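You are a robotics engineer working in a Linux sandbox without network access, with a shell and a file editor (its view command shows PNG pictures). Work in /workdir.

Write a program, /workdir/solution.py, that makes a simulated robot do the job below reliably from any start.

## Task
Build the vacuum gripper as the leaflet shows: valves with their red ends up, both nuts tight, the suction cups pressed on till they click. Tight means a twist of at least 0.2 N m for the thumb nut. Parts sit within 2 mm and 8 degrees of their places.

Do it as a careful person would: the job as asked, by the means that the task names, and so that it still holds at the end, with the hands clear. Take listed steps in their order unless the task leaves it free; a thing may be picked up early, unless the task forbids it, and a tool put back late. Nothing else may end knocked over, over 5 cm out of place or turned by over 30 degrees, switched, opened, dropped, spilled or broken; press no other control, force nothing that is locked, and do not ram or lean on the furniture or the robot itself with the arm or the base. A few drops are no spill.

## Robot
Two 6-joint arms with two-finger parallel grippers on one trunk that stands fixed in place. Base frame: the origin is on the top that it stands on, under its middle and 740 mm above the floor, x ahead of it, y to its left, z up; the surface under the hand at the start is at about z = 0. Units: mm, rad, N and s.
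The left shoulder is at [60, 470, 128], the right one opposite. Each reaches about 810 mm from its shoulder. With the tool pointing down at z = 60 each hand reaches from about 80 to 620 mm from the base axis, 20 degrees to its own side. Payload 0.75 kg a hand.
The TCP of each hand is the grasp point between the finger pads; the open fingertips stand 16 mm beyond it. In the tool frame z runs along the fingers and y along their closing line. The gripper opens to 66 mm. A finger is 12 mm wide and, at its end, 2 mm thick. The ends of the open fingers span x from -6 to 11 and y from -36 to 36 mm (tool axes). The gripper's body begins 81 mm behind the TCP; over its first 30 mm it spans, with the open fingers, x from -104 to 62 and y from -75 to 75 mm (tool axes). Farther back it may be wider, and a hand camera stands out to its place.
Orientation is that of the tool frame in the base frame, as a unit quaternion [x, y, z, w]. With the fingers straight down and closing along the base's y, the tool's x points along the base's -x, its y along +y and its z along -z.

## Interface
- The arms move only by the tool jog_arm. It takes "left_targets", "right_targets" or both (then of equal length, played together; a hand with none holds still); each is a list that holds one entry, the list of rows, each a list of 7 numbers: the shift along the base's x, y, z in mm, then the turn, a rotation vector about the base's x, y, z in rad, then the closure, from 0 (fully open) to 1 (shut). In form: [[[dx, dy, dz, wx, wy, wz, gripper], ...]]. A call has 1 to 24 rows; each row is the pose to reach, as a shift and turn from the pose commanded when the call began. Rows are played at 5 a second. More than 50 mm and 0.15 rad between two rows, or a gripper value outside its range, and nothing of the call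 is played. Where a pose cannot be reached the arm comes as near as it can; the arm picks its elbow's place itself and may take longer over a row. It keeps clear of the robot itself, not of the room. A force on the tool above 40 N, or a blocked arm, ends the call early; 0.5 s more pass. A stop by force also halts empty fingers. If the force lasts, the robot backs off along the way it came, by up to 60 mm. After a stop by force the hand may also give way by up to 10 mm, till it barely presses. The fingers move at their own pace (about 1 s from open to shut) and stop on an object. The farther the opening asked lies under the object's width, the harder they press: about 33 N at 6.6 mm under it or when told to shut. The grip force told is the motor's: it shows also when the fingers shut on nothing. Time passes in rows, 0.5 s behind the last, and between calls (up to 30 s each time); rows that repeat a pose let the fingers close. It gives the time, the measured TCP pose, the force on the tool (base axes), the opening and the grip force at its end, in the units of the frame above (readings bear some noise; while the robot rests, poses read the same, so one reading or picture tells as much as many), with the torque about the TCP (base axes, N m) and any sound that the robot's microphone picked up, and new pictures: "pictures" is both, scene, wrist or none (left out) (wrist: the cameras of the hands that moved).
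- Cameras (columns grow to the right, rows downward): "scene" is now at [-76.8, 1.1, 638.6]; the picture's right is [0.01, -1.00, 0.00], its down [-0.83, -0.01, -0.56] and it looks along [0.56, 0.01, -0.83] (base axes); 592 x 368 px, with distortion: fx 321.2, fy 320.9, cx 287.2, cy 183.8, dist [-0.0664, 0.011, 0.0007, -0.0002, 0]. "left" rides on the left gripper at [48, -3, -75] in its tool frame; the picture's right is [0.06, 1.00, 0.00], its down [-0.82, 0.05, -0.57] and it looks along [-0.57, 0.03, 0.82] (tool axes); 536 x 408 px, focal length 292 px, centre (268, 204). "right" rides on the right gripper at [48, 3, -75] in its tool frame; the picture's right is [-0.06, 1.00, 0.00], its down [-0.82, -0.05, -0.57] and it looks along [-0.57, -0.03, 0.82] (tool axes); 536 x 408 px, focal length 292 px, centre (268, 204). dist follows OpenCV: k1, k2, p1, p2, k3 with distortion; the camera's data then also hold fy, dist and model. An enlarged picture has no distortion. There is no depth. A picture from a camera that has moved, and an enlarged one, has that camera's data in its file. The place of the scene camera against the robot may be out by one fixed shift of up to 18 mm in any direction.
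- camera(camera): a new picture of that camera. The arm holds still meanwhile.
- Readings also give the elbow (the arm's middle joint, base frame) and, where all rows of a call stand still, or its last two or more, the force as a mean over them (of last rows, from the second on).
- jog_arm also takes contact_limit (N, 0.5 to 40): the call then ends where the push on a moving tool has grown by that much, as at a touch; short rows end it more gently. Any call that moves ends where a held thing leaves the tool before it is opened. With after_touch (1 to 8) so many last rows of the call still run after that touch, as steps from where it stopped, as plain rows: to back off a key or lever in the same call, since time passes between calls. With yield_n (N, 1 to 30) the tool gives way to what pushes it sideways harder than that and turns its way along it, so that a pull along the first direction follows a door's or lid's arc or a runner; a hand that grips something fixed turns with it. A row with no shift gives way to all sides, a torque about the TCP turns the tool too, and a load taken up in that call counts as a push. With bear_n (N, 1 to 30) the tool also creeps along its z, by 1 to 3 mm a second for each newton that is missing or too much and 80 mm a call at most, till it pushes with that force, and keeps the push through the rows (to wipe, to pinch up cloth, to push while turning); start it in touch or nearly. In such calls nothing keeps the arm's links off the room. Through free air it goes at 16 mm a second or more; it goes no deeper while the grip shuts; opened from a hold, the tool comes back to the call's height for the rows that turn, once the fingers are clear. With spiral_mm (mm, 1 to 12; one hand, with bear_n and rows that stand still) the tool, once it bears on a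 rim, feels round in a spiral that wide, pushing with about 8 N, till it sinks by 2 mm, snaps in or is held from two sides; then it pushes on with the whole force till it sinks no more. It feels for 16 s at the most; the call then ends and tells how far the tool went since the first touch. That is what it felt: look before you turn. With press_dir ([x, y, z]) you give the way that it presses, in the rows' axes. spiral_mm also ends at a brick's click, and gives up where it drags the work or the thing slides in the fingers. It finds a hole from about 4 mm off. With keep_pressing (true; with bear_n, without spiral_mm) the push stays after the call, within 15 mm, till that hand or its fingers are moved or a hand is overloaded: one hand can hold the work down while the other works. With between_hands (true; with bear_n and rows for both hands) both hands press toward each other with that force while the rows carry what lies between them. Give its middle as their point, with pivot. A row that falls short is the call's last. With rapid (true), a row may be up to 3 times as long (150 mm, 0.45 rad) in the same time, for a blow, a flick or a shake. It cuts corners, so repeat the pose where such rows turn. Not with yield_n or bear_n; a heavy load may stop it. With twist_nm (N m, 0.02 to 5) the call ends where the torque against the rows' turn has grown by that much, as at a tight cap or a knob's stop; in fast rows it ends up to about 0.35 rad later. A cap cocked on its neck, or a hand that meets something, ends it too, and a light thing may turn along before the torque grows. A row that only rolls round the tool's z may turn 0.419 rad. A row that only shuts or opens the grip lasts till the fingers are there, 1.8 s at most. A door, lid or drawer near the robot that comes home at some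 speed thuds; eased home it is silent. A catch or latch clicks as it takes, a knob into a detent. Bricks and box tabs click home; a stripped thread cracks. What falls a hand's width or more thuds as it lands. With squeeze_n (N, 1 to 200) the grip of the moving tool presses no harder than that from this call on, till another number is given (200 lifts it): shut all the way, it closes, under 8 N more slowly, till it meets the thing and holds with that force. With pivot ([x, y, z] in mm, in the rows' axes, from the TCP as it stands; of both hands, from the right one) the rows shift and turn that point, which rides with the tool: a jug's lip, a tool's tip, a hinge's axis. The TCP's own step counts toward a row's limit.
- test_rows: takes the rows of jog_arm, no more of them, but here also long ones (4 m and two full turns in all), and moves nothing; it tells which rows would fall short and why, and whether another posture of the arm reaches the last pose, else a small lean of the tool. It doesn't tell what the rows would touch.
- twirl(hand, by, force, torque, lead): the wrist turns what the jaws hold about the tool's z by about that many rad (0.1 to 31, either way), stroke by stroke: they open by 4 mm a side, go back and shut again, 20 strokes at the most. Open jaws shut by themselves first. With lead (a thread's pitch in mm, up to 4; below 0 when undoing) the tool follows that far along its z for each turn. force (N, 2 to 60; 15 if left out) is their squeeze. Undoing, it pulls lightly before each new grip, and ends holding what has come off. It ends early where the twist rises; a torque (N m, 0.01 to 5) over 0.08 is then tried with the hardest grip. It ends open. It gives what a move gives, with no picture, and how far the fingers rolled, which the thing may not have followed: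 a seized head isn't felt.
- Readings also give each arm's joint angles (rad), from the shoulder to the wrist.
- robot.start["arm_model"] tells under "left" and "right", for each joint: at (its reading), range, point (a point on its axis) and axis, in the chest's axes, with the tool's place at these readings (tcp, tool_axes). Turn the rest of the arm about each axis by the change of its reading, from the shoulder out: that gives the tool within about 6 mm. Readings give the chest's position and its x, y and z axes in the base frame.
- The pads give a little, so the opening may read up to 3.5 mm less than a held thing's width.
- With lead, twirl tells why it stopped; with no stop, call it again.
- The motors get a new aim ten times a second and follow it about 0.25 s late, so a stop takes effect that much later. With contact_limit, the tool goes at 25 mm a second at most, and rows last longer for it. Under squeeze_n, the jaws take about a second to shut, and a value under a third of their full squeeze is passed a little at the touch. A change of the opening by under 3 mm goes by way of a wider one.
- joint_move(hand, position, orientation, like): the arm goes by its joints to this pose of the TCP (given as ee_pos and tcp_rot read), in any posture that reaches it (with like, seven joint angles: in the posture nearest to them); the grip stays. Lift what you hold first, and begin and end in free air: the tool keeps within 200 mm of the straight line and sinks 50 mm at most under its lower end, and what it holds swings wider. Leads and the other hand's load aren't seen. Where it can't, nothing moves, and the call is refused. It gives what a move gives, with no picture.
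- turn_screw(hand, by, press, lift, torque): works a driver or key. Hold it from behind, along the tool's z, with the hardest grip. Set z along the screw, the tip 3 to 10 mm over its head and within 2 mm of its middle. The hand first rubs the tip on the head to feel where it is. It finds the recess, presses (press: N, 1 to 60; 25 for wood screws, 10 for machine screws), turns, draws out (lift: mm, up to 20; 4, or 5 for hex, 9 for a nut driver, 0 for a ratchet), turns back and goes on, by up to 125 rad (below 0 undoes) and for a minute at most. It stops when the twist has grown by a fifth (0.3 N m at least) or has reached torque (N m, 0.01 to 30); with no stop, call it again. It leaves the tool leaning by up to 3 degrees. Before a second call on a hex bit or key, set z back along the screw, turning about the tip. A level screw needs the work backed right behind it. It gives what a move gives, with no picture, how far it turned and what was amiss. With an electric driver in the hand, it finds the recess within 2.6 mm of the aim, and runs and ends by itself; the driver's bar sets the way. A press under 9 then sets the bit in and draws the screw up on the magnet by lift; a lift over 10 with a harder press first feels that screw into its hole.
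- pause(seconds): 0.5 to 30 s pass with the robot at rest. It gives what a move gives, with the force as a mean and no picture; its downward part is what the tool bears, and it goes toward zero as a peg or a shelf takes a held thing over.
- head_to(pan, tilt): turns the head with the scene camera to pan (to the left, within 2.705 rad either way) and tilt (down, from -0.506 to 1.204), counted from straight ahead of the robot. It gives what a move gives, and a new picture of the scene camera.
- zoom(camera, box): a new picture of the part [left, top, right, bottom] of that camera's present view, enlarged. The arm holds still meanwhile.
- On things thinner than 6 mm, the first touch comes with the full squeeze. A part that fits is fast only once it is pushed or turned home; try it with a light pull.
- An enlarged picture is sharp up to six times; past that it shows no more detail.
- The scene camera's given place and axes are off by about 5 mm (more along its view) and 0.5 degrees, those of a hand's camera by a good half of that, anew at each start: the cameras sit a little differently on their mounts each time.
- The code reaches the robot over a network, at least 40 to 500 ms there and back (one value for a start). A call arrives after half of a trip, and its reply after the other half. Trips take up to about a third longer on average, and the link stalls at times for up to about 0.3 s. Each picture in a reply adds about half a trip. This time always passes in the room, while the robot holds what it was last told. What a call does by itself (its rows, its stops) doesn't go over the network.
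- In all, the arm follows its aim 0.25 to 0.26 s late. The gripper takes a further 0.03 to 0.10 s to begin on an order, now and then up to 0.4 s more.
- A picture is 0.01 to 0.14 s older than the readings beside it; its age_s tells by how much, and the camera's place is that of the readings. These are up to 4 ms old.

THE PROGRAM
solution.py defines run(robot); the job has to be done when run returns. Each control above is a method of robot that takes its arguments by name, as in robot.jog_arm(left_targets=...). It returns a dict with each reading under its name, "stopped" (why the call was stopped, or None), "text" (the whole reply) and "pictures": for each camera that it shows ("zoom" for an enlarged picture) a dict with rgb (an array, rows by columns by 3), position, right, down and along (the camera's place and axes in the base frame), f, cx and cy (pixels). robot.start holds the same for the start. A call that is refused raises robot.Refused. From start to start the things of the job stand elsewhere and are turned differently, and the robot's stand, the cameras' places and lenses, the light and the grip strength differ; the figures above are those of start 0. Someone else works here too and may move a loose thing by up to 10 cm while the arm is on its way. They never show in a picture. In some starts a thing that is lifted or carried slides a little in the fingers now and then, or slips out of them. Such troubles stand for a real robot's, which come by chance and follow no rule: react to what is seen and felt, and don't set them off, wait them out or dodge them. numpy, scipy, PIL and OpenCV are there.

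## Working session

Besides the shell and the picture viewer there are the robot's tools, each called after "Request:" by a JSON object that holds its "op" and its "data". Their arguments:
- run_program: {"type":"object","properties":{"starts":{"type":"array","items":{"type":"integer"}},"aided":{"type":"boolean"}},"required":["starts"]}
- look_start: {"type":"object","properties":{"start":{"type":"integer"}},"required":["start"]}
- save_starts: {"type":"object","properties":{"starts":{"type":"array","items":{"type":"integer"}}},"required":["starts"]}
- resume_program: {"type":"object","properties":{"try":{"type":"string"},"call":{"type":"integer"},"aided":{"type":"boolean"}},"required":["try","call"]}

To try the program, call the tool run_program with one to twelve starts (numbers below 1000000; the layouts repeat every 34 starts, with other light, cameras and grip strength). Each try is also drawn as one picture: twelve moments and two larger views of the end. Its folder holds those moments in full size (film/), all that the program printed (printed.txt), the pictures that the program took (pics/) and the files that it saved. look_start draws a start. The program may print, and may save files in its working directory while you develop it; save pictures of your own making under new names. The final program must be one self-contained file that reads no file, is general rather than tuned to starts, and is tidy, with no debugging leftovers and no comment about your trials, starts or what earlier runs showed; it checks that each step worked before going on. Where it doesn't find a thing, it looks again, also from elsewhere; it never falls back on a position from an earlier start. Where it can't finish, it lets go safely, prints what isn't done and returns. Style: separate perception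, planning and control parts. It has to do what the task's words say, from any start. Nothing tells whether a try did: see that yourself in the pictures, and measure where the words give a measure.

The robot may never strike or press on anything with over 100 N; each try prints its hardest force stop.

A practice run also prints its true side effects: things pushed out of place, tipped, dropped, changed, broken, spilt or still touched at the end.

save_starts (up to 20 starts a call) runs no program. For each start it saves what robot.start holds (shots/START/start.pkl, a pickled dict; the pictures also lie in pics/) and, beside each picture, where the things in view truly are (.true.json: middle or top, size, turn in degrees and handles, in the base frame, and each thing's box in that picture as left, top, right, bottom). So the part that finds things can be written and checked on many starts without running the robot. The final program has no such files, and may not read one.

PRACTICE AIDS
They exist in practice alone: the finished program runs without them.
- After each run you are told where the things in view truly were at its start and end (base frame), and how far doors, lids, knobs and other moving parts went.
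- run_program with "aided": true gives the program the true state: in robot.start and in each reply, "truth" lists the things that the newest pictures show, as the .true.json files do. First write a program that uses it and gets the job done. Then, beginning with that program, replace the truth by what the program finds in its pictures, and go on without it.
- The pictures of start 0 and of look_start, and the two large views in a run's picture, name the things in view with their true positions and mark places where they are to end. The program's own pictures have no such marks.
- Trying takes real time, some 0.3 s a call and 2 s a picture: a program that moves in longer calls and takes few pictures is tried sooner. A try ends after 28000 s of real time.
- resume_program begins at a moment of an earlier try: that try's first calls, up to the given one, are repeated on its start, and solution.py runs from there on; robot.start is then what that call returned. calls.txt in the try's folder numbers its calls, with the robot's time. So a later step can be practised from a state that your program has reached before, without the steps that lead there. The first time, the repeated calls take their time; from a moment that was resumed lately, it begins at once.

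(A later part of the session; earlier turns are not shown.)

```bash
cd /workdir && ls && wc -l src/*.py tools/*.py && cat build.sh
```

```text
__pycache__
build.sh
exp.py
lab.py
pics
runs
shots
solution.py
src
start0
tools
v
   198 src/a_geometry.py
   107 src/b1_robot.py
   120 src/b2_parts.py
   173 src/c1_vision.py
   337 src/c2_finding.py
    91 src/c3_calibration.py
   206 src/d_planning.py
   111 src/e_control.py
   115 src/f_job.py
    20 tools/d1.py
    31 tools/d2.py
    41 tools/d3.py
    18 tools/dev.py
    37 tools/dims.py
    35 tools/dims2.py
    83 tools/exp_gasket_plate.py
    53 tools/exp_lib.py
    50 tools/geo.py
    67 tools/harness.py
    22 tools/kin.py
    17 tools/mont.py
    11 tools/surv.py
    22 tools/t1.py
    69 tools/t2.py
    11 tools/t3.py
    62 tools/t4.py
    43 tools/t5.py
  2150 total
#!/bin/bash
# dev build: src + harness + lib + exp.py
cd /workdir; cat src/*.py tools/harness.py ${LIB-tools/exp_lib.py} ${1:-exp.py} > solution.py; python -m py_compile solution.py
```

```bash
cd /workdir && cat src/a_*.py src/b1*.py
```

```text
"""Builds the vacuum gripper of the leaflet with two arms.

The file has four parts: geometry and part models, perception, planning and control.
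Lengths are in mm and angles in rad; a pose is a 4 x 4 matrix.
"""
import copy
import itertools
from dataclasses import dataclass, field
from functools import cached_property

import cv2
import numpy as np
from scipy.optimize import least_squares
from scipy.spatial import ConvexHull
from scipy.spatial.transform import Rotation

cv2.setNumThreads(1)

# ======================================================================================
# Geometry
# ======================================================================================

UP = np.array([0.0, 0.0, 1.0])


def pose_of(position=(0, 0, 0), turn=(0, 0, 0)):
    """Pose from a position and either a rotation vector or a rotation matrix."""
    turn = np.asarray(turn, float)
    pose = np.eye(4)
    pose[:3, :3] = turn if turn.ndim == 2 else cv2.Rodrigues(turn)[0]
    pose[:3, 3] = position
    return pose


def about_z(angle):
    c, s = np.cos(angle), np.sin(angle)
    return np.array([[c, -s, 0], [s, c, 0], [0, 0, 1]])


def about_y(angle):
    c, s = np.cos(angle), np.sin(angle)
    return np.array([[c, 0, s], [0, 1, 0], [-s, 0, c]])


def upright(x, y, z=0.0, yaw=0.0):
    return pose_of((x, y, z), (0, 0, yaw))


def inverse(pose):
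    return pose_of(-pose[:3, 3] @ pose[:3, :3], pose[:3, :3].T)


def carry(pose, points):
    return np.asarray(points, float) @ pose[:3, :3].T + pose[:3, 3]


def shifted(pose, shift):
    return pose_of(shift) @ pose


def turn_about(point, turn):
    return pose_of(point, turn) @ pose_of(-np.asarray(point, float))


def turn_vector(matrix):
    return Rotation.from_matrix(matrix[:3, :3]).as_rotvec()


def difference(pose, origin):
    """Shift and turn, in the common frame, that lead from origin to pose."""
    return np.r_[pose[:3, 3] - origin[:3, 3], turn_vector(pose[:3, :3] @ origin[:3, :3].T)]


def yaw_of(pose):
    return float(np.arctan2(pose[1, 0], pose[0, 0]))


def lean_of(pose):
    return float(np.arccos(np.clip(pose[2, 2], -1, 1)))


def levelled(pose, z=0.0):
    return upright(pose[0, 3], pose[1, 3], z, yaw_of(pose))


def wrap(angle, period=2 * np.pi):
    return (angle + period / 2) % period - period / 2


def unit(vectors):
    return vectors / np.maximum(np.linalg.norm(vectors, axis=-1, keepdims=True), 1e-9)


def length(vector):
    return float(np.linalg.norm(vector))


def ring(x, y, z, radius, count=32):
    angle = np.arange(count) * 2 * np.pi / count
    return np.c_[x + radius * np.cos(angle), y + radius * np.sin(angle), np.full(count, z)]


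def rectangle(x, y, z, width, depth):
    corners = ((-1, -1), (1, -1), (1, 1), (-1, 1))
    return np.array([(x + i * width / 2, y + j * depth / 2, z) for i, j in corners])


def block(x, y, width, depth, low, high):
    return np.r_[rectangle(x, y, low, width, depth), rectangle(x, y, high, width, depth)]


def turned(profile, x=0.0, y=0.0, count=32):
    """Corners of a convex body of revolution with the given (radius, height) profile."""
    return np.concatenate([ring(x, y, z, radius, count) for radius, z in profile])


def along_loop(corners, spacing):
    """Evenly spaced points on a closed polygon, and the polygon's direction at each."""
    sides = np.roll(corners, -1, axis=0) - corners
    ends = np.cumsum(np.linalg.norm(sides, axis=1))
    count = max(12, int(ends[-1] / spacing))
    way = (np.arange(count) + 0.5) * ends[-1] / count
    side = np.searchsorted(ends, way)
    direction = unit(sides[side])
    return corners[side] + sides[side] - direction * (ends[side] - way)[:, None], direction


class Solid:
    """A convex body, given by its corners."""

    def __init__(self, corners):
        self.corners = np.asarray(corners, float)
        self.middle = self.corners.mean(axis=0)
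        self.radius = np.linalg.norm(self.corners - self.middle, axis=1).max()

    @cached_property
    def planes(self):
        return np.unique(ConvexHull(self.corners).equations.round(4), axis=0)

    def distance(self, points):
        """Signed distance of the points from the body; a little short beside its edges."""
        return (points @ self.planes[:, :3].T + self.planes[:, 3]).max(axis=1)

    def hides(self, points, eye, margin):
        """Which points the body, grown by the margin, hides from the eye."""
        sight = unit(points - eye)
        hidden = np.linalg.norm(np.cross(sight, self.middle - eye), axis=1) < self.radius + 1
        start = points[hidden] @ self.planes[:, :3].T + self.planes[:, 3] - margin
        rate = (eye - points[hidden]) @ self.planes[:, :3].T
        crossing = -start / np.where(abs(rate) < 1e-9, 1e-9, rate)
        enter = np.where(rate < -1e-9, crossing, 0).max(axis=1)
        leave = np.where(rate < -1e-9, 1, crossing).min(axis=1)
        hidden[hidden] = np.maximum(enter, 0) < np.minimum(leave, 1)
        return hidden


class Shape:
    """A body as a camera sees it.

    Its contour is the joint outline of the convex `solids` and the closed edges in `loops`.
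    The convex `bulk` gives no contour, but hides what lies behind it. `holes` are the edges
    of dark holes that show from above.
    """

    def __init__(self, solids=(), loops=(), bulk=(), holes=(), spacing=1.0):
        self.outlined = [Solid(corners) for corners in solids]
        self.solids = self.outlined + [Solid(corners) for corners in bulk]
        self.spacing = spacing
        self.edges = [along_loop(loop, spacing) for loop in loops]
        self.holes = [along_loop(loop, spacing) for loop in holes]
        self.corners = np.concatenate([solid.corners for solid in self.solids])

    def distance(self, points):
        return np.min([solid.distance(points) for solid in self.solids], axis=0)

    def contour(self, view):
        """Points and directions of the contour, if the body has the pose `view` in the
        camera's frame. An outline runs clockwise in the picture."""
        eye = inverse(view)[:3, 3]
        pieces = self.edges + [self._outline(solid, view, eye) for solid in self.outlined]
        points, tangents = (np.concatenate(column) for column in zip(*pieces))
        seen = carry(view, points)[:, 2] > 10
        for solid in self.solids:
            seen &= ~solid.hides(points, eye, -0.3)
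        pieces = [(points[seen], tangents[seen])]
        pieces += [hole for hole in self.holes if unit(eye - hole[0][0])[2] > 0.5]
        return tuple(np.concatenate(column) for column in zip(*pieces))

    def _outline(self, solid, view, eye):
        local = carry(view, solid.corners)
        flat = (1000 * local[:, :2] / np.maximum(local[:, 2:], 1)).astype(np.float32)
        hull = cv2.convexHull(flat, returnPoints=False)[:, 0]
        points, tangents = along_loop(solid.corners[hull], self.spacing)
        free = np.ones(len(points), bool)
        for other in self.outlined:
            if other is not solid and length(other.middle - solid.middle) < 25:
                free &= ~other.hides(2 * points - eye, eye, 0.1)
        return points[free], tangents[free]


# ======================================================================================
# Models of the robot and of the parts
# ======================================================================================

JOINTS = [0, 1, 3, 4, 5, 6]


class Kinematics:
    """An arm of waist, shoulder, elbow and a three-axis wrist, as its motors read it.
    With all joints at zero it points straight up; the rolls count anticlockwise."""

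    def __init__(self, model, tcp):
        points = np.array(model["point"], float)[JOINTS] + tcp - model["tcp"]
        axes = np.array(model["axis"], float)[JOINTS]
        self.shoulder, elbow, wrist = points[1], points[2], points[4]
        self.upper, self.fore = length(elbow - self.shoulder), length(wrist - elbow)
        self.hand = length(tcp - wrist)
        self.signs = np.sign([axes[0, 2], 1, 1, axes[3] @ (wrist - elbow), 1,
                              axes[5] @ (tcp - wrist)])
        self.limits = np.sort(np.array(model["range"])[JOINTS] * self.signs[:, None])
        joints = self.from_reading(model["at"])
        upper = about_z(-joints[0]) @ (elbow - self.shoulder)
        self.bend = np.arctan2(upper[0], upper[2]) - joints[1]

    def from_reading(self, reading):
        return np.array(reading, float)[JOINTS] * self.signs

    def links(self, joints):
        """The tool's pose, and each joint's axis and a point on it."""
        waist = about_z(joints[0])
        elbow = self.shoulder + self.upper * waist @ about_y(joints[1] + self.bend)[:, 2]
        forearm = waist @ about_y(joints[1] + joints[2]) @ about_z(joints[3])
        wrist = elbow + self.fore * forearm[:, 2]
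        hand = forearm @ about_y(joints[4]) @ about_z(joints[5])
        axes = np.array([UP, waist[:, 1], waist[:, 1], forearm[:, 2], forearm[:, 1], hand[:, 2]])
        points = np.array([self.shoulder, self.shoulder, elbow, wrist, wrist, wrist])
        return pose_of(wrist + self.hand * hand[:, 2], hand), axes, points

    def forward(self, joints):
        return self.links(joints)[0]

    def jacobian(self, joints):
        pose, axes, points = self.links(joints)
        return np.r_[np.cross(axes, pose[:3, 3] - points).T, axes.T]

    def weight_torques(self, joints):
        """What the arm's own weight puts on each joint, in N m."""
        pose, axes, points = self.links(joints)
        masses = ((0.4 * points[1] + 0.6 * points[2], 0.8, 2),
                  (0.5 * points[2] + 0.5 * points[4], 0.7, 4),
                  (0.5 * points[4] + 0.5 * pose[:3, 3] - 8 * pose[:3, 0], 0.9, 6))
        levers = sum(mass * (place - points) * (np.arange(6) < borne_by)[:, None]
                     for place, mass, borne_by in masses)
        return 9.81e-3 * (axes[:, 1] * levers[:, 0] - axes[:, 0] * levers[:, 1])

    def solve(self, pose):
        """The joints for a pose, with the elbow up and the wrist bent down; None if too far."""
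        reach = pose[:3, 3] - self.hand * pose[:3, 2] - self.shoulder
        cosine = (reach @ reach - self.upper ** 2 - self.fore ** 2) / (2 * self.upper * self.fore)
        if abs(cosine) > 1:
            return None
        fold = np.arccos(cosine)
        waist = np.arctan2(reach[1], reach[0])
        rise = np.arctan2(np.hypot(*reach[:2]), reach[2]) - np.arctan2(
            self.fore * np.sin(fold), self.upper + self.fore * cosine)
        rest = (about_z(waist) @ about_y(rise + fold)).T @ pose[:3, :3]
        return np.array([waist, rise - self.bend, fold + self.bend,
                         np.arctan2(rest[1, 2], rest[0, 2]), np.arccos(np.clip(rest[2, 2], -1, 1)),
                         np.arctan2(rest[2, 1], -rest[2, 0])])


FINGERTIP = 16.0
PAD_MIDDLE = 2.5        # along the tool's x
FULL_OPENING = 66.0


def finger_corners(side, opening, sections):
    """Corners of a finger from (z, x from, x to, inner y, outer y) sections, in tool axes."""
    return np.array([(x, side * (opening / 2 + y), z) for z, *span in sections
                     for x in span[:2] for y in span[2:]])


def finger_ends(opening):
    sections = ((FINGERTIP, -1.7, 8.3, 0, 1.8), (-30, -18.7, 15.3, 4.8, 27.2))
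    return [finger_corners(side, opening, sections) for side in (-1, 1)]


def whole_fingers(opening):
    sections = ((FINGERTIP, -1.7, 8.3, 0, 1.8), (-30, -18.7, 15.3, 0, 27.2),
                (-45, -25, 22, 0, 50), (-81, -38, 23, 0, 50))
    return [finger_corners(side, opening, sections) for side in (-1, 1)]


HAND_BODY = (block(-5, 0, 66, 150, -111, -81), block(-66, 0, 76, 50, -111, -81),
             block(-95, 0, 90, 50, -180, -100), block(0, 0, 90, 90, -200, -111),
             block(45, 0, 34, 34, -111, -72))


def trunk_shape(shoulders):
    """The post that bears the head, and the feet of the arms."""
    bulk = [turned([(49, 0), (49, 45)], count=12), turned([(42, 45), (31, 105)], count=12),
            np.r_[ring(0, 0, 105, 19, 12), ring(-105, 0, 500, 19, 12)]]
    for x, y, _ in shoulders:
        bulk += [turned([(105, 0), (105, 20)], x, y, 8), turned([(70, 0), (70, 170)], x, y, 12)]
    return Shape(bulk=bulk)
```

```bash
cd /workdir && cat src/b2*.py
```

```text
# A part's frame has its origin in the middle of its underside. The housing's x points from the
# filter's pocket to the ejector's, and its y to the air fitting.
LENGTH, WIDTH = 240.0, 120.0
RIM_LEVEL, FLOOR_LEVEL, POCKET_LEVEL, STUD_LEVEL = 30.0, 16.0, 6.0, 47.0
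GASKET_THICKNESS, PLATE_THICKNESS = 3.0, 6.0
CORNER_PORTS = [(x, y) for x in (-68, 68) for y in (-32, 32)]
MIDDLE_PORTS = [(0, -32), (0, 32)]
PORTS = CORNER_PORTS + MIDDLE_PORTS
STUDS = [(-105, 0), (105, 0)]
FILTER_POCKET, EJECTOR_POCKET = (-38, 0), (38, 0)


def housing_shape():
    loops = [rectangle(0, 0, z, LENGTH, WIDTH) for z in (0, RIM_LEVEL)]
    loops += [rectangle(0, 0, z, 182.2, 104.2) for z in (FLOOR_LEVEL, RIM_LEVEL)]
    loops += [ring(*port, FLOOR_LEVEL, 8.0) for port in PORTS]
    loops += [ring(*FILTER_POCKET, FLOOR_LEVEL, 13.05),
              rectangle(*EJECTOR_POCKET, FLOOR_LEVEL, 19.3, 33.2)]
    bulk = [block(0, 0, LENGTH, WIDTH, 0, FLOOR_LEVEL), block(38, 70, 16, 20, 6, 24)]
    bulk += [block(x, 0, 28.9, WIDTH, 0, RIM_LEVEL) for x in (-105.55, 105.55)]
    bulk += [block(0, y, LENGTH, 7.9, 0, RIM_LEVEL) for y in (-56.05, 56.05)]
    bulk += [turned([(4, RIM_LEVEL), (4, STUD_LEVEL)], *stud, 12) for stud in STUDS]
    return Shape(loops=loops, bulk=bulk, spacing=3.0)


def gasket_shape():
    top = GASKET_THICKNESS
    loops = [rectangle(0, 0, top, LENGTH, WIDTH)] + [ring(*port, top, 9.0) for port in PORTS]
    loops += [ring(*stud, top, 4.75) for stud in STUDS]
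    loops += [rectangle(x, 0, top, 46, 36) for x in (-33, 33)]
    bulk = [block(0, y, LENGTH, 42, 0, top) for y in (-39, 39)]
    bulk += [block(x, 0, width, 36, 0, top) for x, width in ((-88, 64), (0, 20), (88, 64))]
    return Shape(loops=loops, bulk=bulk, spacing=3.0)


def plate_shape():
    top = PLATE_THICKNESS
    solids = [np.r_[block(0, 0, 20.5, 16.5, top, top + 18),
                    block(0, 0, 22, 16.5, top + 0.7, top + 17.3),
                    block(0, 0, 20.5, 18, top + 0.7, top + 17.3)]]
    for ports, base, radius in ((CORNER_PORTS, 9.5, 5.1), (MIDDLE_PORTS, 8.0, 3.5)):
        hexagon = turned([(base, top), (base, top + 3)], count=6)[:, [1, 0, 2]]
        nipple = [(radius, top + 3), (radius, top + 10.4), (radius - 1.8, top + 12.2)]
        for x, y in ports:
            solids += [hexagon + (x, y, 0), turned(nipple, x, y, 12)]
    loops = [rectangle(0, 0, top, LENGTH, WIDTH)] + [ring(*stud, top, 4.8) for stud in STUDS]
    return Shape(solids, loops, [block(0, 0, LENGTH, WIDTH, 0, top)], spacing=3.0)


def cup_shape(lip, bellows, collar, height, folds, hollow):
    solids = [turned([(collar, height - 10), (lip, height - 1), (lip - 1, height)])]
    solids += [turned([(bellows - 3, z - 2.5), (bellows, z - 0.5), (bellows, z + 0.5),
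                       (bellows - 3, z + 2.5)]) for z in folds]
    solids += [turned([(collar, 0), (collar, height - 10)], count=16)]
    return Shape(solids, holes=[ring(0, 0, height - hollow, 2.45)])


def ejector_shape():
    body = np.r_[rectangle(0, 0, 0, 15.4, 29.4), block(0, 0, 18, 32, 1.3, 22)]
    return Shape([body], holes=[ring(0, y, 22, 4.2) for y in (-8.3, 8.3)])


def discs(radius, low, high, ys=(0,)):
    return Shape([turned([(radius, low), (radius, high)], 0, y, 16) for y in ys])


@dataclass(eq=False)
class Kind:
    """A kind of part, how it looks and how it is held."""
    name: str
    shape: Shape
    height: float
    colour: str = None
    marker: tuple = None        # a colour, and the shape at the top that has it
    tint: tuple = None          # weights of red, green and blue that set it off from the bench
    grain: float = 0.4          # how far its edges stray from the model, in pixels
    widths: tuple = ()          # between the fingers, closing along its x and along its y
    grip_depth: float = 10.0    # how far the fingertips reach below its top
    squeeze: float = 200.0      # N
    lying: float = np.pi / 2    # how far it leans when it lies on its side
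    waist: float = None         # the height at which it is taken when it lies
    is_round: bool = True


WARM, COLD, DARK = (0.5, 0, -0.5), (-0.5, 0, 0.5), (-0.33, -0.33, -0.33)
HOUSING = Kind("housing", housing_shape(), RIM_LEVEL, is_round=False)
GASKET = Kind("gasket", gasket_shape(), GASKET_THICKNESS, "green", widths=(20,), grip_depth=9,
              squeeze=15, is_round=False)
PLATE = Kind("cup plate", plate_shape(), 24, "yellow", widths=(22, 18), grip_depth=14,
             is_round=False)
EJECTOR = Kind("ejector", ejector_shape(), 22, "orange", ("dark", discs(4.2, 21.5, 22, (-8.3, 8.3))),
               WARM, widths=(18, 32), waist=13, is_round=False)
FILTER = Kind("filter", Shape([turned([(11.4, 0), (12.4, 1), (12.4, 20.3), (10.7, 22)])]), 22,
              "pale", ("white", discs(12, 19.5, 22)), (1, 0, -0.8), widths=(24.8,), waist=13)
VALVE = Kind("valve", Shape([turned([(6, 0), (7.4, 1.4), (7.4, 21.6), (7, 22)])],
                            holes=[ring(0, 0, 22, 2.3)]),
             22, "red or olive", ("red", discs(7.4, 18.5, 22)), WARM, widths=(14.8,), waist=13)
NUT = Kind("thumb nut", Shape([turned([(12.5, 8), (13.5, 9), (13.5, 18.5), (12, 20)]),
                               turned([(8.5, 0), (8.5, 8)], count=16)]),
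           20, "black", tint=DARK, grain=1.5, widths=(27,), grip_depth=12, waist=14)
LARGE_CUP = Kind("large cup", cup_shape(20.9, 15.9, 10, 36, (15.5, 23.5), 7.5), 36, "blue",
                 tint=COLD, widths=(41.8,), lying=1.3, waist=35)
SMALL_CUP = Kind("small cup", cup_shape(15.8, 12, 8, 32, (15, 21.6), 6), 32, "yellow",
                 tint=WARM, widths=(31.6,), lying=1.33, waist=31)
SMALL_KINDS = (EJECTOR, FILTER, VALVE, NUT, LARGE_CUP, SMALL_CUP)

# The leaflet's steps: a kind of part and its seats in the housing's frame.
PLATE_LEVEL = RIM_LEVEL + GASKET_THICKNESS
PLATE_TOP = PLATE_LEVEL + PLATE_THICKNESS
STEPS = [(kind, [upright(x, y, z) for x, y in places]) for kind, places, z in (
    (EJECTOR, [EJECTOR_POCKET], POCKET_LEVEL),
    (FILTER, [FILTER_POCKET], POCKET_LEVEL),
    (VALVE, PORTS, POCKET_LEVEL),
    (GASKET, [(0, 0)], RIM_LEVEL),
    (PLATE, [(0, 0)], PLATE_LEVEL),
    (NUT, STUDS, PLATE_TOP),
    (LARGE_CUP, CORNER_PORTS, PLATE_TOP + 3),
    (SMALL_CUP, MIDDLE_PORTS, PLATE_TOP + 3))]
```

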